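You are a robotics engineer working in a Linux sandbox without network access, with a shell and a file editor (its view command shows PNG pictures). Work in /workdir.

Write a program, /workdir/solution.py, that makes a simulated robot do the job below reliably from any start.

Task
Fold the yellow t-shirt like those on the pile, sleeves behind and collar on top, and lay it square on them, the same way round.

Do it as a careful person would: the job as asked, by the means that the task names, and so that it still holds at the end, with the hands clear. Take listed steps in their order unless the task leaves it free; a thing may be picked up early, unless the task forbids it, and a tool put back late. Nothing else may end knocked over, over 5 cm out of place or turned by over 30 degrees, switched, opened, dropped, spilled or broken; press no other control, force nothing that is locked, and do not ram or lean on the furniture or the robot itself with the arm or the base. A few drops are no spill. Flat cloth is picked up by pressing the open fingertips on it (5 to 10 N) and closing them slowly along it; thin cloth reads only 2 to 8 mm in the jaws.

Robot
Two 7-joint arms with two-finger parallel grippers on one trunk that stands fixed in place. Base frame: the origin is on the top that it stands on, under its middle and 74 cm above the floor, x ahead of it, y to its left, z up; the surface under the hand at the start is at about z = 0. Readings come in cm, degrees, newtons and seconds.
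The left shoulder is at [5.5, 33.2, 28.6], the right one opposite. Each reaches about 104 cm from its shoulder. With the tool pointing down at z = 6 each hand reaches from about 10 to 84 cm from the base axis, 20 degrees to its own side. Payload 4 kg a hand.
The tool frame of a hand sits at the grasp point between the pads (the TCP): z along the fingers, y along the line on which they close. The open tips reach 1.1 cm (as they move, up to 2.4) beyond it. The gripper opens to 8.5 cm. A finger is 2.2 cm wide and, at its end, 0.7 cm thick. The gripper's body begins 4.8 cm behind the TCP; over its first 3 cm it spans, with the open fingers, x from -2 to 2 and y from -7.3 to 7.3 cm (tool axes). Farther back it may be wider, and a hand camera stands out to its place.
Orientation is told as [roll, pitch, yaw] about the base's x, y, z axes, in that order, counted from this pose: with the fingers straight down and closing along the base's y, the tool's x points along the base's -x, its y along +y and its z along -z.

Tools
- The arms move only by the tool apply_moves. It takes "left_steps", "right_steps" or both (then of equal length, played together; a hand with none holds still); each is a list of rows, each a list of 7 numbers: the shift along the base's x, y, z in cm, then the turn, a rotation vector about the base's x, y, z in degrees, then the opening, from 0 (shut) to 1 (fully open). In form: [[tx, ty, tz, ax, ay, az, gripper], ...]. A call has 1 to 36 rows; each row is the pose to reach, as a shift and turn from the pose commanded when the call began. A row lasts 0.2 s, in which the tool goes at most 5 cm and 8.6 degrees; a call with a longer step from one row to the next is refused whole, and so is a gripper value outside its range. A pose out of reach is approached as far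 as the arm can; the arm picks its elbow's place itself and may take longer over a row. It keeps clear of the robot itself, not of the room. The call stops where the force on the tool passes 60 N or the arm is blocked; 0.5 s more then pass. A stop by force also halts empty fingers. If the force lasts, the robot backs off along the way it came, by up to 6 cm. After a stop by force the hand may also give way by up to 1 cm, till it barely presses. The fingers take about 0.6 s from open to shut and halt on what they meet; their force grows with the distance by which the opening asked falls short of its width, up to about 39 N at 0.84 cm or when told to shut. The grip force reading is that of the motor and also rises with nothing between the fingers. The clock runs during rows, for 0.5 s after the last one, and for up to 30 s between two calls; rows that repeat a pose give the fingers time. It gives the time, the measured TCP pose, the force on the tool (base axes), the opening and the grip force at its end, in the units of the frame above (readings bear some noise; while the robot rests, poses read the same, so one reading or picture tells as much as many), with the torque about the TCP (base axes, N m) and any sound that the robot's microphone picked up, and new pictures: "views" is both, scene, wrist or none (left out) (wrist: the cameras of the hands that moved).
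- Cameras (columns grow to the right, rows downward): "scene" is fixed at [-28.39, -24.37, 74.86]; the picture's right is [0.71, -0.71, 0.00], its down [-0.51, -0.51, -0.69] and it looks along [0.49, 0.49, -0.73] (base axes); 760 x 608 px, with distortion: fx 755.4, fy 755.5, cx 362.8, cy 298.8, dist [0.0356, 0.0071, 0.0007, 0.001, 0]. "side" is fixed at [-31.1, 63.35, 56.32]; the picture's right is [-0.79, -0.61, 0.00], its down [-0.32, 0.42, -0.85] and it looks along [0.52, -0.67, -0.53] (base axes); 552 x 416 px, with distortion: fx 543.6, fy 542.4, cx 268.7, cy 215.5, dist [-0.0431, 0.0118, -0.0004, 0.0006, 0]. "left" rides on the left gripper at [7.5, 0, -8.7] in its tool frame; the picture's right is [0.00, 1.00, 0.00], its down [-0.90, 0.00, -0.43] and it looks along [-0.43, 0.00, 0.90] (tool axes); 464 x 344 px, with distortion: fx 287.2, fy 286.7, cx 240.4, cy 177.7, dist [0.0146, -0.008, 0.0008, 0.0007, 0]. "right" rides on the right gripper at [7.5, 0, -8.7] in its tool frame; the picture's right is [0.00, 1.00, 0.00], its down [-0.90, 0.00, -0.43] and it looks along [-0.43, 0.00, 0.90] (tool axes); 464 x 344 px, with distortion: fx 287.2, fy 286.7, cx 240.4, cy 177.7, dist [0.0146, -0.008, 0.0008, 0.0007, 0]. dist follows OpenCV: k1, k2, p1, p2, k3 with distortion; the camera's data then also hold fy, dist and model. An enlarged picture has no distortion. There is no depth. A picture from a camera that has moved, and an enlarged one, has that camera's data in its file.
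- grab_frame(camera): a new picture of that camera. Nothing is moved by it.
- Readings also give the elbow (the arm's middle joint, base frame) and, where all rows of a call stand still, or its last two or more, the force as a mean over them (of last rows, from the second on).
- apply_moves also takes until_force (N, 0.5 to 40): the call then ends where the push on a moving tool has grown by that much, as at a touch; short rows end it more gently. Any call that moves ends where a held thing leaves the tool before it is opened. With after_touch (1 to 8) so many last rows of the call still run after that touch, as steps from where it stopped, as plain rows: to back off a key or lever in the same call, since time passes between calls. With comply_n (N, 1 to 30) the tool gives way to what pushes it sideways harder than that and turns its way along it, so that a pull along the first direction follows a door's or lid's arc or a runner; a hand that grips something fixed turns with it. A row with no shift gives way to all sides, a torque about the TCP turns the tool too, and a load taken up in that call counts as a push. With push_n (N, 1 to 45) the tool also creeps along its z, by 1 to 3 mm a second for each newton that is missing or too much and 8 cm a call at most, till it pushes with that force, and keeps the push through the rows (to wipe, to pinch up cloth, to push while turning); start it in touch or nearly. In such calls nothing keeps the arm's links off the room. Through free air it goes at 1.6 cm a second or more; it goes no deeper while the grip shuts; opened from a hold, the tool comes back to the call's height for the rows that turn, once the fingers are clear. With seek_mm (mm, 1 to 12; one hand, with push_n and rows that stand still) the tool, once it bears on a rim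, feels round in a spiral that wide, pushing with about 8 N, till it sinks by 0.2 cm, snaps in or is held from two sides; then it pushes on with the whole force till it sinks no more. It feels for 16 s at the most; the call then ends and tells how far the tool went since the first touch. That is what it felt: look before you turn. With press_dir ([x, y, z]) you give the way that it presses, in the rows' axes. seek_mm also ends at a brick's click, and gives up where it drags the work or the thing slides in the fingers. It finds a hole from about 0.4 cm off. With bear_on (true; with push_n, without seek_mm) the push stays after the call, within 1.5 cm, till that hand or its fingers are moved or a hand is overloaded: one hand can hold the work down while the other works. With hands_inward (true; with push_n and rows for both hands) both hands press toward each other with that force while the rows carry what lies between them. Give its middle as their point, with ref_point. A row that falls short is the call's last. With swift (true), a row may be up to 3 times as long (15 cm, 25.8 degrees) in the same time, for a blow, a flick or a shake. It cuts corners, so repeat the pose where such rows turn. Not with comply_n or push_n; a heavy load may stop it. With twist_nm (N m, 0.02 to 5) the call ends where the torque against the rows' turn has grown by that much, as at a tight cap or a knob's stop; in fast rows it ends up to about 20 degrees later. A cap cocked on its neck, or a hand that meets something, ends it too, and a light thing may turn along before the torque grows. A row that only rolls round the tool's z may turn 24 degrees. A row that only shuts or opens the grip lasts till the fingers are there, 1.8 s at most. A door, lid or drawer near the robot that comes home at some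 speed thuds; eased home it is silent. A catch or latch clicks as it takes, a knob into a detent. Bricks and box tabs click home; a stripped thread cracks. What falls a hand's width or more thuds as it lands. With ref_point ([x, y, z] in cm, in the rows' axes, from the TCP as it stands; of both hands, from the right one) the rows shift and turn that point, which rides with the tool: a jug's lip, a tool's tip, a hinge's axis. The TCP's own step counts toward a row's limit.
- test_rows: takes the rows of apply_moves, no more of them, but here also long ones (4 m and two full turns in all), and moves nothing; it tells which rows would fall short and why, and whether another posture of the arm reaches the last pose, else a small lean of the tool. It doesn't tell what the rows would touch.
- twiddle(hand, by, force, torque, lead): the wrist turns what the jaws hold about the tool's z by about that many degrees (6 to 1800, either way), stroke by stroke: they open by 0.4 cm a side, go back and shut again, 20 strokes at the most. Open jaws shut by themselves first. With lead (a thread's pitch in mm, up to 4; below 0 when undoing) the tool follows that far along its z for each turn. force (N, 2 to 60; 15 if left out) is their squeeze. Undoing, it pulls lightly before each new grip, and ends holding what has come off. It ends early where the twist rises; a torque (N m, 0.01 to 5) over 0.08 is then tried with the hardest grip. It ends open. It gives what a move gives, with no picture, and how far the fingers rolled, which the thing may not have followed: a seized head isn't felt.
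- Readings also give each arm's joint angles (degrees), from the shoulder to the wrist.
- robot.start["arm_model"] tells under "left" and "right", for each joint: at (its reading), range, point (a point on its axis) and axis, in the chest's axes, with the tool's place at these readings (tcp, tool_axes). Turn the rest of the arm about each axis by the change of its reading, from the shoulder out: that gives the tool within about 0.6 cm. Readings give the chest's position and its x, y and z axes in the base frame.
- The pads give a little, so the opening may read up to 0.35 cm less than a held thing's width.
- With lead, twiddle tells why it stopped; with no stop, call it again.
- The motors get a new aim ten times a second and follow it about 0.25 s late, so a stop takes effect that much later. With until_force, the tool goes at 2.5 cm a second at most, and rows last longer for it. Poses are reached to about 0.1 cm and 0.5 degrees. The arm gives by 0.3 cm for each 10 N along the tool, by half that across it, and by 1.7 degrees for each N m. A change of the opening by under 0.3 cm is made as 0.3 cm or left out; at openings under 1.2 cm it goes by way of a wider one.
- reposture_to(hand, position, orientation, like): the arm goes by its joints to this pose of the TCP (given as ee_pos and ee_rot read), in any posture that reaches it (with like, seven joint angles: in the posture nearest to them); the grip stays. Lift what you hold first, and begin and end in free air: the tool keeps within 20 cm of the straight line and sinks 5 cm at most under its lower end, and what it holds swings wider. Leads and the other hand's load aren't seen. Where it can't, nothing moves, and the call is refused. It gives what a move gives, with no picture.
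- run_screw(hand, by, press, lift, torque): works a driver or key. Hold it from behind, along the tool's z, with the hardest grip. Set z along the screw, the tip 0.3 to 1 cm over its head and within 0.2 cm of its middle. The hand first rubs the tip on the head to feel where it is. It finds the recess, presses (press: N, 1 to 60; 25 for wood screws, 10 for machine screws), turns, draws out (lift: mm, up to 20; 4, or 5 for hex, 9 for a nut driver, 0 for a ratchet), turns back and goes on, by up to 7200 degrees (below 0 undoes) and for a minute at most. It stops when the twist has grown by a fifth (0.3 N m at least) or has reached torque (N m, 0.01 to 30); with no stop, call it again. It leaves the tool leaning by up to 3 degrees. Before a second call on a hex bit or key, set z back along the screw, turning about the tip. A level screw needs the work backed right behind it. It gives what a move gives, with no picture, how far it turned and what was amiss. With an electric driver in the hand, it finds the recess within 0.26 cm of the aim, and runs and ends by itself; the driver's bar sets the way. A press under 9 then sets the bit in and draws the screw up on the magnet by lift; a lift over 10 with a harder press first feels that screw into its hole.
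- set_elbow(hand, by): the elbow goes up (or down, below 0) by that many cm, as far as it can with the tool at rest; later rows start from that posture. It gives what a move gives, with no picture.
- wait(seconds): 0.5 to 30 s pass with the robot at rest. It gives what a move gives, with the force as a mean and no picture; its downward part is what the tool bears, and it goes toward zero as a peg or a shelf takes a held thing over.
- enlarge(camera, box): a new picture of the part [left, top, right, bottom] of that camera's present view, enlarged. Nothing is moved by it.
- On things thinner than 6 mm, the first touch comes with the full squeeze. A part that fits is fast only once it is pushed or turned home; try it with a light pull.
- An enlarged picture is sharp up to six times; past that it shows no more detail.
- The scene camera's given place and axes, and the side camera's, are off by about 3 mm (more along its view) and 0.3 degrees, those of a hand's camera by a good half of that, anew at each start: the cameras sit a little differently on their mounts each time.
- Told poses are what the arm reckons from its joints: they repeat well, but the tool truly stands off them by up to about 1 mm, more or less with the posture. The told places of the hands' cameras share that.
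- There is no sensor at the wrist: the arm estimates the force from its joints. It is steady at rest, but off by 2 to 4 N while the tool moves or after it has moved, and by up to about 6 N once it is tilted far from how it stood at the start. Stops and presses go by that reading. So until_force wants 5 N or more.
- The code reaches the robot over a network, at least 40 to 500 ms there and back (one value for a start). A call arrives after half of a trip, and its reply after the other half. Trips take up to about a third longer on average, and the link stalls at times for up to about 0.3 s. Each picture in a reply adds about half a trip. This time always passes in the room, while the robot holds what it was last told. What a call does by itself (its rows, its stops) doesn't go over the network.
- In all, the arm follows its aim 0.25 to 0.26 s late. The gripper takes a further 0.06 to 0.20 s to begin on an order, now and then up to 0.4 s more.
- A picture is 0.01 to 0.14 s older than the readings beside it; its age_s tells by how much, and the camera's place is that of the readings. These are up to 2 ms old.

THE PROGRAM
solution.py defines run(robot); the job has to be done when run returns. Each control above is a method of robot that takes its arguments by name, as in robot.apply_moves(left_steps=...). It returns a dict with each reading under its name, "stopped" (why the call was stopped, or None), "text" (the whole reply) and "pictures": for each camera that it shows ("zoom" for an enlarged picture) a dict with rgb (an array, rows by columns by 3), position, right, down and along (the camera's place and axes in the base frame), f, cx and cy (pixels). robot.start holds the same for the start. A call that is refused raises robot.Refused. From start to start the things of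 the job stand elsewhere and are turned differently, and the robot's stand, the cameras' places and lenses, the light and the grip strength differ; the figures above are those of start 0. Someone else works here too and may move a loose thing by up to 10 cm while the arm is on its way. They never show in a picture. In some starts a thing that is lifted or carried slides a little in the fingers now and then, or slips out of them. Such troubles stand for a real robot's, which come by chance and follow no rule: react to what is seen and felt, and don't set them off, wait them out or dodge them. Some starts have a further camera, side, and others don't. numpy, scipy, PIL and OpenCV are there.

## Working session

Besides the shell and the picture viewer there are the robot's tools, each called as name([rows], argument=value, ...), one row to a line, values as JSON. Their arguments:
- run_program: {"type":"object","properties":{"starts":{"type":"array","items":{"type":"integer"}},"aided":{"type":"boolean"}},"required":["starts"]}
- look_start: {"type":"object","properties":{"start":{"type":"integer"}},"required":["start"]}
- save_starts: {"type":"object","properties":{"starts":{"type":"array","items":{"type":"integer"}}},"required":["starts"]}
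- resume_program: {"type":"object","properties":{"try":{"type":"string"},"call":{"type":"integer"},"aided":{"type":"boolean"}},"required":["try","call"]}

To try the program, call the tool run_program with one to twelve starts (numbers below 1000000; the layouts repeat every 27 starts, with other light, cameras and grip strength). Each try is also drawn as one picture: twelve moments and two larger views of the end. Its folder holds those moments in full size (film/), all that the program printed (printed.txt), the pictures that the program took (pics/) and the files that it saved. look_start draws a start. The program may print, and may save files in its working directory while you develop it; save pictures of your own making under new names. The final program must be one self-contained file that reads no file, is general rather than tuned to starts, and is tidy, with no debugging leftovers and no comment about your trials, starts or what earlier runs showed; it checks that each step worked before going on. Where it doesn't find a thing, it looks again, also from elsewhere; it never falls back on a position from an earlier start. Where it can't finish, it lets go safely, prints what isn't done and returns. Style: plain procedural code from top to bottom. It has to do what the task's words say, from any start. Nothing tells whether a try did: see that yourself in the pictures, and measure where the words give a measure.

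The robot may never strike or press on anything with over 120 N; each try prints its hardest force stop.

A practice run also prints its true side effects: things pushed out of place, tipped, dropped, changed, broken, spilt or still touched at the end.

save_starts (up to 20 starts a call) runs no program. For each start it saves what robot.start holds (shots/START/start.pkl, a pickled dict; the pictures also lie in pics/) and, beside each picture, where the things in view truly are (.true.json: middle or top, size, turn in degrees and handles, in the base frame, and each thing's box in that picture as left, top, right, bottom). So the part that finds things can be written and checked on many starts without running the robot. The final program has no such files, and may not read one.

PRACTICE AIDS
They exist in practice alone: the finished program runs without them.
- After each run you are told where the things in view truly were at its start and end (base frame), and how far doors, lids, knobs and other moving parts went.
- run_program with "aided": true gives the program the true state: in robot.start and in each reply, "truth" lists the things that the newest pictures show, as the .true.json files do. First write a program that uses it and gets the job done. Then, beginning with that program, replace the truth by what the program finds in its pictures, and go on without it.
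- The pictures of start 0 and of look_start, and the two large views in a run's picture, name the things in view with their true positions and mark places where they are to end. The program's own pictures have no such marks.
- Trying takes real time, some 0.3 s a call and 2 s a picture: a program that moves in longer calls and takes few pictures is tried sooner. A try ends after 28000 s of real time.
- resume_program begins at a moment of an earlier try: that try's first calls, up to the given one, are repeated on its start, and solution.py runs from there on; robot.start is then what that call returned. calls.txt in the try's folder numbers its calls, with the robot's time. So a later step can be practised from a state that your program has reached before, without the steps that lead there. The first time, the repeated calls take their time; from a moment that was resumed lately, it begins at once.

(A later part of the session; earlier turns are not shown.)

```bash
cd /workdir && cat dev/plans.py
```

```text
from see import *

# ---------------------------------------------------------------- the grips of each step

LENGTH = 38.5                          # of the spread shirt, from hem to collar
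SHOULDER = 35.8                        # from the hem to the shoulder, 9 cm from the middle
BODY = 14.0                            # half its width
SPAN = 22.0                            # half its width over the sleeves
SLEEVE_LINE = 26.0                     # from the hem to where the shirt doubles over when it hangs by its sleeves
FOLD_AT = np.array([8.9, 6.6])         # from the middle to a side fold, at the sleeve and at the hem
SIDES = np.array([1, -1])              # left and right, looking toward the collar


def can_pinch(points):
    """Whether places lie far enough from the edges of the pile and the table for a pinch."""
    return (np.abs(off_pile(points) - 0.5) > 3) & (free_around(points) > 2)


def over_pile(path):
    """A path that is raised where it begins on the pile or passes it."""
    path[0, 2] += ground(path[0, :2])
    path[1:, 2] = np.maximum(path[1:, 2], 0.8 + room["pile"]["top"] * np.clip((5.2 - off_pile(path[1:, :2])) / 2.5, 0, 1))
    return path


def arc(start, end, height, last):
    angles = np.linspace(0, np.pi, 7)
    return over_pile(at_height(start + (end - start) * (1 - np.cos(angles))[:, None] / 2, 0.1 + last * angles / np.pi + height * np.sin(angles)))


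def lay_choices(frame, tips, closings, spins=(0, 0)):
    """Hang the shirt up by its sleeves, turning the hands by the spins, then draw it out on the table with its hem at the frame."""
    def grip(side, tip, closing, spin, ahead, span):
        places = spot(frame, ahead + np.array([-1.5, -2.5, 10.5, 24.5]), side * np.array([span, span, SPAN, SPAN]))
        places = np.r_[tip + np.array([0, 0.2, 0.5])[:, None] * (places[0] - side * 4 * across(frame[1]) - tip), places]
        return {"path": over_pile(at_height(places, [0.1, 9, 20, 33, 27.5, 14, 1.6])), "closing": closing, "fussy": 3, "pause": 3,
                "spin": spin * np.array([0, 0.4, 0.8, 1, 1, 1, 1])}

    return [(toll, [grip(*each, ahead, span) for each in zip(SIDES, tips, closings, spins)])
            for toll, ahead, span in ((0, 0, SPAN), (8, 0, SPAN - 2.5), (14, 3, SPAN), (22, 3, SPAN - 2.5))]


def spread_choices(shirt, frame, drag):
    """Swing the hem over, so that the collar part falls open, and draw it back."""
    reach = min(np.median(ends_at(shirt, frame, np.arange(-12, 13, 2))[:, 0]), SLEEVE_LINE + 1)
    corners, choices = np.median(edges_at(shirt, frame, np.arange(2, 6)), axis=0), []
    for toll, insets, swing, short in ((0, (2, 2), 114, 0), (4, (2, 2), 103, 0), (5, (4.5, 4.5), 114, 0), (9, (4.5, 4.5), 103, 0),
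                                       (18, (3, 7), 100, 0), (18, (7, 3), 100, 0), (28, (6, 6), 95, 3)):
        angles, asides = np.radians(np.linspace(0, swing, 6)[1:]), corners - insets * SIDES
        along = np.r_[0, reach - 1.2 - (reach - 3.8) * np.cos(angles), reach - 1.2, np.array([15, 3.5, -3, -5]) + np.array([0.5, 0.8, 1, 1]) * (6 - drag + short)]
        heights = np.r_[0.1, (reach - 3.8) * np.sin(angles), reach + 2, reach + 0.7, 13, 4.5, 0.8]
        choices.append((toll, [{"path": over_pile(at_height(pinch + along[:, None] * frame[1], heights)), "closing": heading(frame[1]), "fussy": 24,
                                "wipe": -2 * frame[1]} for pinch in spot(frame, ends_at(shirt, frame, asides)[:, 1] + 0.6, asides)]))
    return choices


def pull_choices(shirt, frame, length, rise=0):
    """Draw the shoulders or, with a length below 0, the hem along the table; with a rise they go up on the way, so that pleats hang out."""
    way, choices = np.sign(length) * frame[1], []
    for toll, share in ((0, 1), (12, 0.7)) if rise else ((0, 0),):
        along = np.r_[0.2, 0.7 - share * np.array([5, 12, 19]), abs(length) + 0.2 - share * np.array([11, 3.5, 0]), abs(length) + 1.2]
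        heights = np.r_[0.1, 2.6 + share * np.array([7, 15, 23, 15, 7, 0]), 0.8]
        for more, aside in zip((0, 6, 6), (9, 12, 7) if length > 0 else (12, 9, 7)):
            edges = spot(frame, ends_at(shirt, frame, aside * SIDES)[:, int(length < 0)], aside * SIDES)
            if free_around(edges + length * frame[1]).min() > 0:
                choices.append((toll + more, [{"path": over_pile(at_height(edge + (along[:, None] - 1) * way, heights)), "closing": heading(way),
                                               "fussy": 8, "wipe": 1.5 * way, "pause": 3} for edge in edges]))
    return choices


def side_choices(shirt, frame, side, widths):
    """Turn over the sleeve and the hem's corner, whichever lie beyond the folds at the given distances from the middle; no choices if neither does."""
    along, aside = within(frame, shirt["area"])
    edges = np.array([(side * aside[part]).max() for part in (along > 15, along < 12)])
    needed = np.flatnonzero(edges > FOLD_AT[0] + 2.6)
    inner = shirt["area"][(cKDTree(shirt["outline"]).query(shirt["area"])[0] > 0.5) & can_pinch(shirt["area"])]
    along, aside = within(frame, inner)
    aside, inward, choices = side * aside, -side * across(frame[1]), []
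    for toll, sleeve_in, corner_up in ((0, 0, 0), (8, 2.5, 0), (8, 0, 3.5), (18, 4.5, 3.5), (25, 0, 7)) if len(needed) else ():
        sleeve = (along > 15) & (aside < aside[along > 15].max() - sleeve_in + 0.01)
        sleeve &= aside > aside[sleeve].max() - 0.8
        sleeve = np.flatnonzero(sleeve)[np.argsort(along[sleeve])[sleeve.sum() // 2]]
        corner = np.where(along < 12, aside - 0.8 * np.abs(along - 1.6 - corner_up), -NEVER).argmax()
        toll += 4 * max(edges[1] - 1.5 - aside[corner], 0) + max(along[corner] - 3 - corner_up, 0)
        pinches, travels = inner[[sleeve, corner]], np.maximum(2 * (aside[[sleeve, corner]] - widths - 1.1), 3)
        choices.append((toll, [{"path": arc(pinches[k], pinches[k] + travels[k] * inward, 0.45 * travels[k] + 0.3, (1.3, 0.8)[k]),
                                "closing": heading(inward), "fussy": 50, "wipe": 3.5 * inward} for k in needed]))
    return choices + [(toll + 55, grips[:1]) for toll, grips in choices[:2] if len(grips) == 2]        # else the sleeve alone, to begin with


def half_choices(shirt, frame):
    """Turn the hem over onto the shoulders."""
    edges, middle, choices = edges_at(shirt, frame, [1.5, 2.5]).mean(0), np.median(edges_at(shirt, frame, np.arange(24, 33)), axis=0).mean(), []
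    neck = min(ends_at(shirt, frame, middle + np.arange(-6, 7))[:, 0].mean(), LENGTH - 1)
    for toll, nearest, height in ((0, 4.6, 15.5), (8, 5.6, 15.5), (18, 5.6, 11)):
        offsets = SIDES * max(np.ptp(edges) / 2 - 2.4, nearest)
        pinches = spot(frame, ends_at(shirt, frame, edges.mean() + offsets)[:, 1] + 1, edges.mean() + offsets)
        choices.append((toll, [{"path": arc(pinch, end, height, 1.5), "closing": heading(frame[1]), "fussy": 50, "wipe": 3.5 * frame[1]}
                               for pinch, end in zip(pinches, spot(frame, neck - 4.4, middle + 1.03 * offsets))]))
    return choices


def pile_grips(way, pinches, offsets, end, turn_over, lean_over):
    """Lift the folded shirt by the edge from which it reaches along `way`, going that way by `lean_over`, and lay that edge at the frame `end`."""
    spin = wrapped(heading(-end[1] if turn_over else end[1]) - heading(way))
    middle = np.mean(pinches - offsets[:, None] * across(way), axis=0) + lean_over * way
    shares = np.linspace(0, 1, 3 + int(max(np.linalg.norm(spot(end, 23, 0) - middle) / 8, abs(spin) / 25)))
    top, base, grips = room["pile"]["top"], ground(pinches.mean(0) + 9 * way), []
    for pinch, offset in zip(pinches, offsets):
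        lift = at_height(pinch + np.array([0, 0.33, 0.8])[:, None] * lean_over * way, base + np.array([0.3, 11, 19]))
        flight = middle + shares[:, None] * (spot(end, 23, 0) - middle) + offset * across(toward(heading(way) + spin * shares))
        landing = at_height(spot(end, [22.5, 18, 12, 7.3, 3.9], -offset if turn_over else offset), top + np.array([18.4, 16, 12, 7, 1.3]))
        grips.append({"path": np.r_[lift, at_height(flight, top + 24), landing], "closing": heading(way), "fussy": 200, "opening": 0.5,
                      "spin": spin * np.r_[0, 0, 0, shares, np.ones(5)], "wipe": -3 * end[1], "pause": len(shares) + 2})
    return grips


def easiest(choices, limit=NEVER / 2):
    """Of several sets of grips, each with a toll, the cost and the plan of the one that costs least."""
    best = (NEVER, None)
    for toll, grips in choices:
        cost, plan = plan_grips(grips, min(best[0], limit) - toll)
        best = min(best, (cost + toll, plan), key=lambda pair: pair[0])
    return best


# ---------------------------------------------------------------- choosing where to work

def chart_reach():
    """Note for each hand how well it can work at each place, on the table and above it."""
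    steps = np.arange(-MAP, MAP, 3.0)
    places = np.stack(np.meshgrid(steps, steps, [0.0, 15.0, 30.0], indexing="ij"), -1)
    leans = np.r_[[(0, 0)], 15 * toward(np.arange(0, 360, 90)), 30 * toward(np.arange(0, 360, 60))]
    for hand in HANDS:
        outward = places - now[hand]["model"]["shoulder"]
        reach = now[hand]["reach"] = np.full(places.shape[:-1], 20.0)
        usable = (free_around(places[..., :2]) > -9) & (np.linalg.norm(outward, axis=-1) < 100)
        for lean in leans:
            toll = (lean ** 2).sum() / 200
            open_cells = usable & (reach > toll + 1)
            tool = leaning(lean, heading(outward[open_cells])[:, None, None] + np.array([90, 180, 270]))
            tcp = places[open_cells][:, None, None] - tip_length(0) * tool[..., 2]
            joints, miss = postures_for(hand, tcp, tool, np.array([[0], [-50], [50]]))
            cost = posture_cost(hand, joints, miss, balls(hand, joints)).min((1, 2))
            reach[open_cells] = np.minimum(reach[open_cells], cost + toll)
        reach += 3 * ndimage.distance_transform_edt(reach >= 20, sampling=(1, 1, 5))


def rough_cost(paths):
    """A quick guess at what two hands' paths (..., hand, point, xyz) cost, whichever hand takes which."""
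    cells = np.moveaxis((paths + (MAP, MAP, 0)) / (3, 3, 15), -1, 0)
    reach = np.array([ndimage.map_coordinates(now[hand]["reach"], cells, order=1, mode="nearest") for hand in HANDS])
    left, right = (reach.max(-1) + reach.mean(-1)) / 2
    shoulders = [now[hand]["model"]["shoulder"][:2] for hand in HANDS]
    costs = []
    for first, second in ((0, 1), (1, 0)):
        tips = paths[..., first, :, :2], paths[..., second, :, :2]
        apart = unit(unit(shoulders[0] - tips[0]) - unit(shoulders[1] - tips[1]))
        crossed = (1 - (apart * unit(tips[0] - tips[1])).sum(-1)).max(-1)
        costs.append(left[..., first] + right[..., second] + 8 * crossed)
    return np.minimum(*costs)


def moved(points, poses, pivot):
    """Points after they were turned about a pivot and brought to poses (x, y, turn); heights stay."""
    ways = toward(poses[..., 2]).reshape(poses.shape[:-1] + (1,) * (points.ndim - 1) + (2,))
    offsets = points[..., :2] - pivot
    places = poses[..., :2].reshape(ways.shape) + offsets[..., :1] * ways + offsets[..., 1:] * across(ways)
    return places if points.shape[-1] == 2 else at_height(places, points[..., 2])


def best_pose(poses, guesses, true_cost):
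    """Try the poses with the lowest guessed costs, passing over the neighbours of poor ones, then step on from the best while that pays."""
    def apart(pose):
        return np.linalg.norm(poses[:, :2] - pose[:2], axis=1) + np.abs(poses[:, 2] - pose[2]) / 3 + np.abs(poses[:, 3:] - pose[3:]).sum(1)

    best, guesses = (NEVER, None), guesses.copy()
    for tried in range(700):
        i = guesses.argmin()
        if guesses[i] >= NEVER or best[0] < NEVER and tried > min(8 + best[0] ** 2 / 50, 200):
            break
        cost = true_cost(poses[i], best[0])
        best = min(best, (cost, poses[i]), key=lambda pair: pair[0])
        guesses += (6 if cost > best[0] + 5 or cost >= NEVER else 1.5) * np.exp(-(apart(poses[i]) / 7) ** 2)
        guesses[i] = NEVER
    steps = np.array([(0, 0, 8, 0), (0, 0, 23, 0), (4, 0, 0, 0), (0, 4, 0, 0), (2, 2, 0, 0), (2, -2, 0, 0)])[:, :poses.shape[1]]
    before = NEVER
    while best[0] < before - 0.5:
        before = best[0]
        for step in np.r_[steps, -steps]:
            i = apart(best[1] + step).argmin()
            if guesses[i] < NEVER:
                guesses[i] = NEVER
                best = min(best, (true_cost(poses[i], best[0]), poses[i]), key=lambda pair: pair[0])
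    return best


def usual_shirt(frame, length, half):
    """The shirt as it should lie in a frame, folded to a length and a half width."""
    along, aside = np.meshgrid(np.arange(0, length, 0.4), np.arange(-SPAN, SPAN, 0.4))
    widths = np.minimum(np.interp(along[0], [21, 23.5, 30, 34, LENGTH], [BODY, 18.5, SPAN, 12, 4]), half)
    rim = np.r_[np.c_[along[0], widths], np.c_[along[0], -widths][::-1], np.c_[np.zeros(60), np.linspace(-widths[0], widths[0], 60)]]
    return {"area": spot(frame, along, aside)[np.abs(aside) < widths], "outline": spot(frame, *rim.T)}


def usual_steps(frame, drag):
    """The choices of grips for all steps on the table, for a shirt that is laid `drag` ahead of the frame and spread into it."""
    laid = (spot(frame, drag, 0), frame[1])
    return [spread_choices(usual_shirt(laid, SLEEVE_LINE, SPAN), laid, drag),
            lay_choices(laid, spot(laid, 7, SIDES * 10), [heading(frame[1])] * 2)[:2],
            half_choices(usual_shirt(frame, LENGTH, FOLD_AT[1]), frame),
            *(side_choices(usual_shirt(frame, LENGTH, SPAN), frame, side, FOLD_AT) for side in SIDES)]


def choose_frame():
    """Where and which way round the shirt can be spread and folded with both hands: its frames when laid and when spread."""
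    steps = np.arange(-75.0, 76, 2)
    poses = np.stack(np.meshgrid(steps, steps, np.arange(0.0, 360, 7.5), [6.0, 9.5]), -1).reshape(-1, 4)        # x, y, turn and drag
    poses = poses[bare_around(poses[:, :2]) > 9]
    pivot = np.array([LENGTH / 2, 0])
    strip, flanks, sleeves, shoulders = (np.array([(along, side * aside) for along, aside in half for side in SIDES]) for half in (
        [(along, 9) for along in range(0, 41, 4)] + [(0, 2), (LENGTH + 2, 2)], [(along, BODY) for along in range(0, 35, 4)],
        [(23, 18), (27, 21), (31, 22), (34, 18)], [(LENGTH - 1, 3), (SHOULDER, 8), (34, 13), (32, 18)]))

    def frame_at(pose, ahead=0):
        return moved(np.array([ahead, 0]), pose, pivot), toward(pose[2])

    def squeeze(poses):
        core, edge, tips, fall = (moved(part, poses, pivot) for part in (strip, flanks, sleeves, shoulders))
        fall = fall + (poses[..., 3:] * toward(poses[..., 2]))[..., None, :]
        return sum(weight * (np.maximum(lack, 0) ** power).sum(-1) for weight, lack, power in (
            (1, 3 - bare_around(core), 2), (1, 2.5 - free_around(edge), 2), (0.5, 2 - free_around(tips), 2), (0.4, 1 - bare_around(fall), 2),
            (2, 3 - off_pile(edge), 1), (3, 6 - off_pile(edge[..., :2, :]), 1), (1, 3.5 - off_pile(tips), 1), (3, 4.5 - off_pile(tips[..., 2:6, :]), 1))) + (poses[..., 3] - 6) / 2

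    def true_cost(pose, limit):
        cost = squeeze(pose)
        for choices in sorted(usual_steps(frame_at(pose), pose[3]), key=lambda choices: -rough_cost(paths_of(choices[0][1]))):
            cost += easiest(choices, min(limit + 5 - cost, 95))[0] if cost < NEVER else 0
        now['dbg'].append((pose, cost))  # DEBUG
        return cost

    poses = poses[np.argsort(squeeze(poses))[:20000]]
    guesses = squeeze(poses)
    for drag in np.unique(poses[:, 3]):
        alike = poses[poses[:, 3] == drag]
        guesses[poses[:, 3] == drag] += sum(rough_cost(moved(paths_of(choices[0][1]), alike - (0, 0, alike[0, 2], 0), alike[0, :2]))
                                            for choices in usual_steps(frame_at(alike[0]), drag))
    now['dbg'] = []; now['guess'] = (poses, guesses, squeeze, true_cost, frame_at)  # DEBUG
    cost, pose = best_pose(poses, guesses, true_cost)
    if cost >= NEVER:
        raise Trouble("there is no room to spread the shirt")
    return frame_at(pose, pose[3]), frame_at(pose)


def slid(shirt, pose):
    """The shirt as it would lie with its middle at a pose."""
    pivot = shirt["area"].mean(0)
    return dict(shirt, way=toward(heading(shirt["way"]) + pose[2]), **{part: moved(shirt[part], pose, pivot) for part in ("area", "outline")})


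def plan_slide(shirt, choices_of, fixed_end):
    """Poses (x, y, turn) through which to slide the shirt, to one where its grips can be done; None if there is none."""
    pivot = shirt["area"].mean(0)
    steps, turns = np.arange(-70.0, 71, 2), np.arange(-195.0, 196, 15)
    poses = np.stack(np.meshgrid(steps + pivot[0] % 2, steps + pivot[1] % 2, turns, indexing="ij"), -1)
    start = np.linalg.norm(poses - (*pivot, 0), axis=-1).argmin()
    cells, poses = np.arange(poses[..., 0].size).reshape(poses.shape[:-1]), poses.reshape(-1, 3)
    spare = bare_around(poses[:, :2])
    spare[spare > 3] = bare_around(moved(shirt["outline"][::10], poses[spare > 3], pivot)).min(-1)
    spare[bare_around(poses[:, :2]) <= 3] = -9
    press = np.moveaxis(at_height(poses[:, :2] + MAP, 0) / 3, -1, 0)
    reach = np.min([ndimage.map_coordinates(now[hand]["reach"], press, order=1, mode="nearest") for hand in HANDS], axis=0)
    toll = 1 + np.maximum(2.5 - spare, 0) ** 3 / 3 + reach / 4
    rows, columns, lengths = [], [], []
    for step in ((1, 0, 0), (0, 1, 0), (1, 1, 0), (1, -1, 0), (0, 0, 1), (1, 0, 1), (1, 0, -1), (0, 1, 1), (0, 1, -1)):
        rows.append(cells[1:-1, 1:-1, 1:-1].ravel())
        columns.append(np.roll(cells, step, (0, 1, 2))[1:-1, 1:-1, 1:-1].ravel())
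        lengths.append(np.linalg.norm(step) * (toll[rows[-1]] + toll[columns[-1]]))
    graph = sparse.csr_matrix((np.concatenate(lengths), (np.concatenate(rows), np.concatenate(columns))), (cells.size,) * 2)
    effort, before = sparse.csgraph.dijkstra(graph, False, start, return_predecessors=True)
    effort = effort / 25 + 2 * np.maximum(2 - spare, 0) ** 2
    goals = np.flatnonzero(effort < effort.min() + 30)
    paths = paths_of(choices_of(shirt)[0][1])
    if fixed_end:
        pinches = moved(paths[:, :1], poses[goals], pivot)
        ends = np.broadcast_to(paths[:, -1:], pinches.shape)
        twist = wrapped(heading(np.diff(pinches, axis=1)) - heading(np.diff(ends, axis=1)))[:, 0, 0]
        effort[goals] += (twist / 50) ** 2 + np.linalg.norm((pinches - ends).mean(1)[:, 0], axis=1) / 7
        guesses = rough_cost(np.concatenate([pinches, ends], 2))
    else:
        guesses = rough_cost(moved(paths, poses[goals], pivot))

    def true_cost(pose, limit):
        cost = effort[np.abs(poses - pose).sum(1).argmin()]
        return cost + easiest(choices_of(slid(shirt, pose)), min(limit + 5 - cost, 80))[0]

    cost, goal = best_pose(poses[goals], effort[goals] + guesses, true_cost)
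    if cost >= NEVER:
        return None
    route = [np.abs(poses - goal).sum(1).argmin()]
    while route[-1] != start:
        route.append(before[route[-1]])
    note('slide plan', [], round(cost, 1), round(effort[route[0]], 1), poses[route[-1]].round(), goal.round(), spare[route].min().round(1))
    route = ndimage.uniform_filter1d(poses[route[::-1]], 3, axis=0, mode="nearest")
    return np.r_[[poses[start]], route[2:-2:2], [goal]]
```

```bash
cd /workdir && export OMP_NUM_THREADS=1 OPENBLAS_NUM_THREADS=1 && grep -v -E "^\s+(left|right) \[|hop|move True" runs/036_start798/log.txt | cut -c1-220 | tail -32; python - <<'E'
import cv2, glob, numpy as np
fs=[f for f in sorted(glob.glob('/workdir/runs/036_start798/pics/*.png')) if 'side' not in f]
ims=[]
for f in fs:
    im=cv2.resize(cv2.imread(f),(400,296)); cv2.putText(im,f.split('/')[-1],(4,16),0,0.55,(0,0,255),2); ims.append(im)
while len(ims)%4: ims.append(ims[0]*0)
cv2.imwrite('/workdir/dev/v.png',np.vstack([np.hstack(ims[i:i+4]) for i in range(0,len(ims),4)]))
E
```

```text
[12s t=11.7] look right 10.4 
[17s t=14.8] no way to look left 11.9 
[17s t=14.8] no way to look left 13.7 
[17s t=14.8] no way to look left 17.9 
[17s t=14.8] no way to look left 21.2 
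[17s t=14.8] no way to look left 22.5 
[17s t=14.8] no way to look left 1.3 
[35s t=30.1] look left 5.3 
[40s t=33.0] no way to look right 2.2 
[40s t=33.0] no way to look right 8.0 
[48s t=41.6] look right 14.6 
[57s t=49.2] look right 5.4 
[62s t=52.1] no way to look right 3.7 
[62s t=52.1] no way to look left 3.9 
[66s t=56.0] look right 9.9 
[74s t=62.0] look left 5.3 
[81s t=67.7] look left 2.5 
[86s t=70.6] wall 45 45.0 [88. 32.] 
[86s t=70.6] survey 290 [ 0. 44.] [  4. -15.] [-73.  68.] 
[87s t=70.6] NO WAY {'right': ([3.0, -1.0, 11.0, 77.0, -31.0, 111.0, 121.0], [99.0, 36.0, 1.0, 37.0, 1.0, 85.0, 25.0]), 'left': ([83.0, 20.0, -8.0, 57.0, -33.0, 109.0, 78.0], [66.0, 38.0, 1.0, 58.0, -0.0, 85.0, -90.0])} 
[87s t=70.6] no way to look right 16.0 
[135s t=116.2] look right 17.1 
[140s t=119.4] survey 61 [  6. -36.] [  4. -15.] [-73.  68.] 
[140s t=119.4] survey 61 [  6. -36.] [  4. -15.] [-73.  68.] 
[155s t=133.9] look left 2.7 
[162s t=140.1] look left 5.3 
[170s t=146.6] look left 3.1 
[179s t=154.6] look left 7.9 
[183s t=157.7] TROUBLE the pile doesn't show 
```

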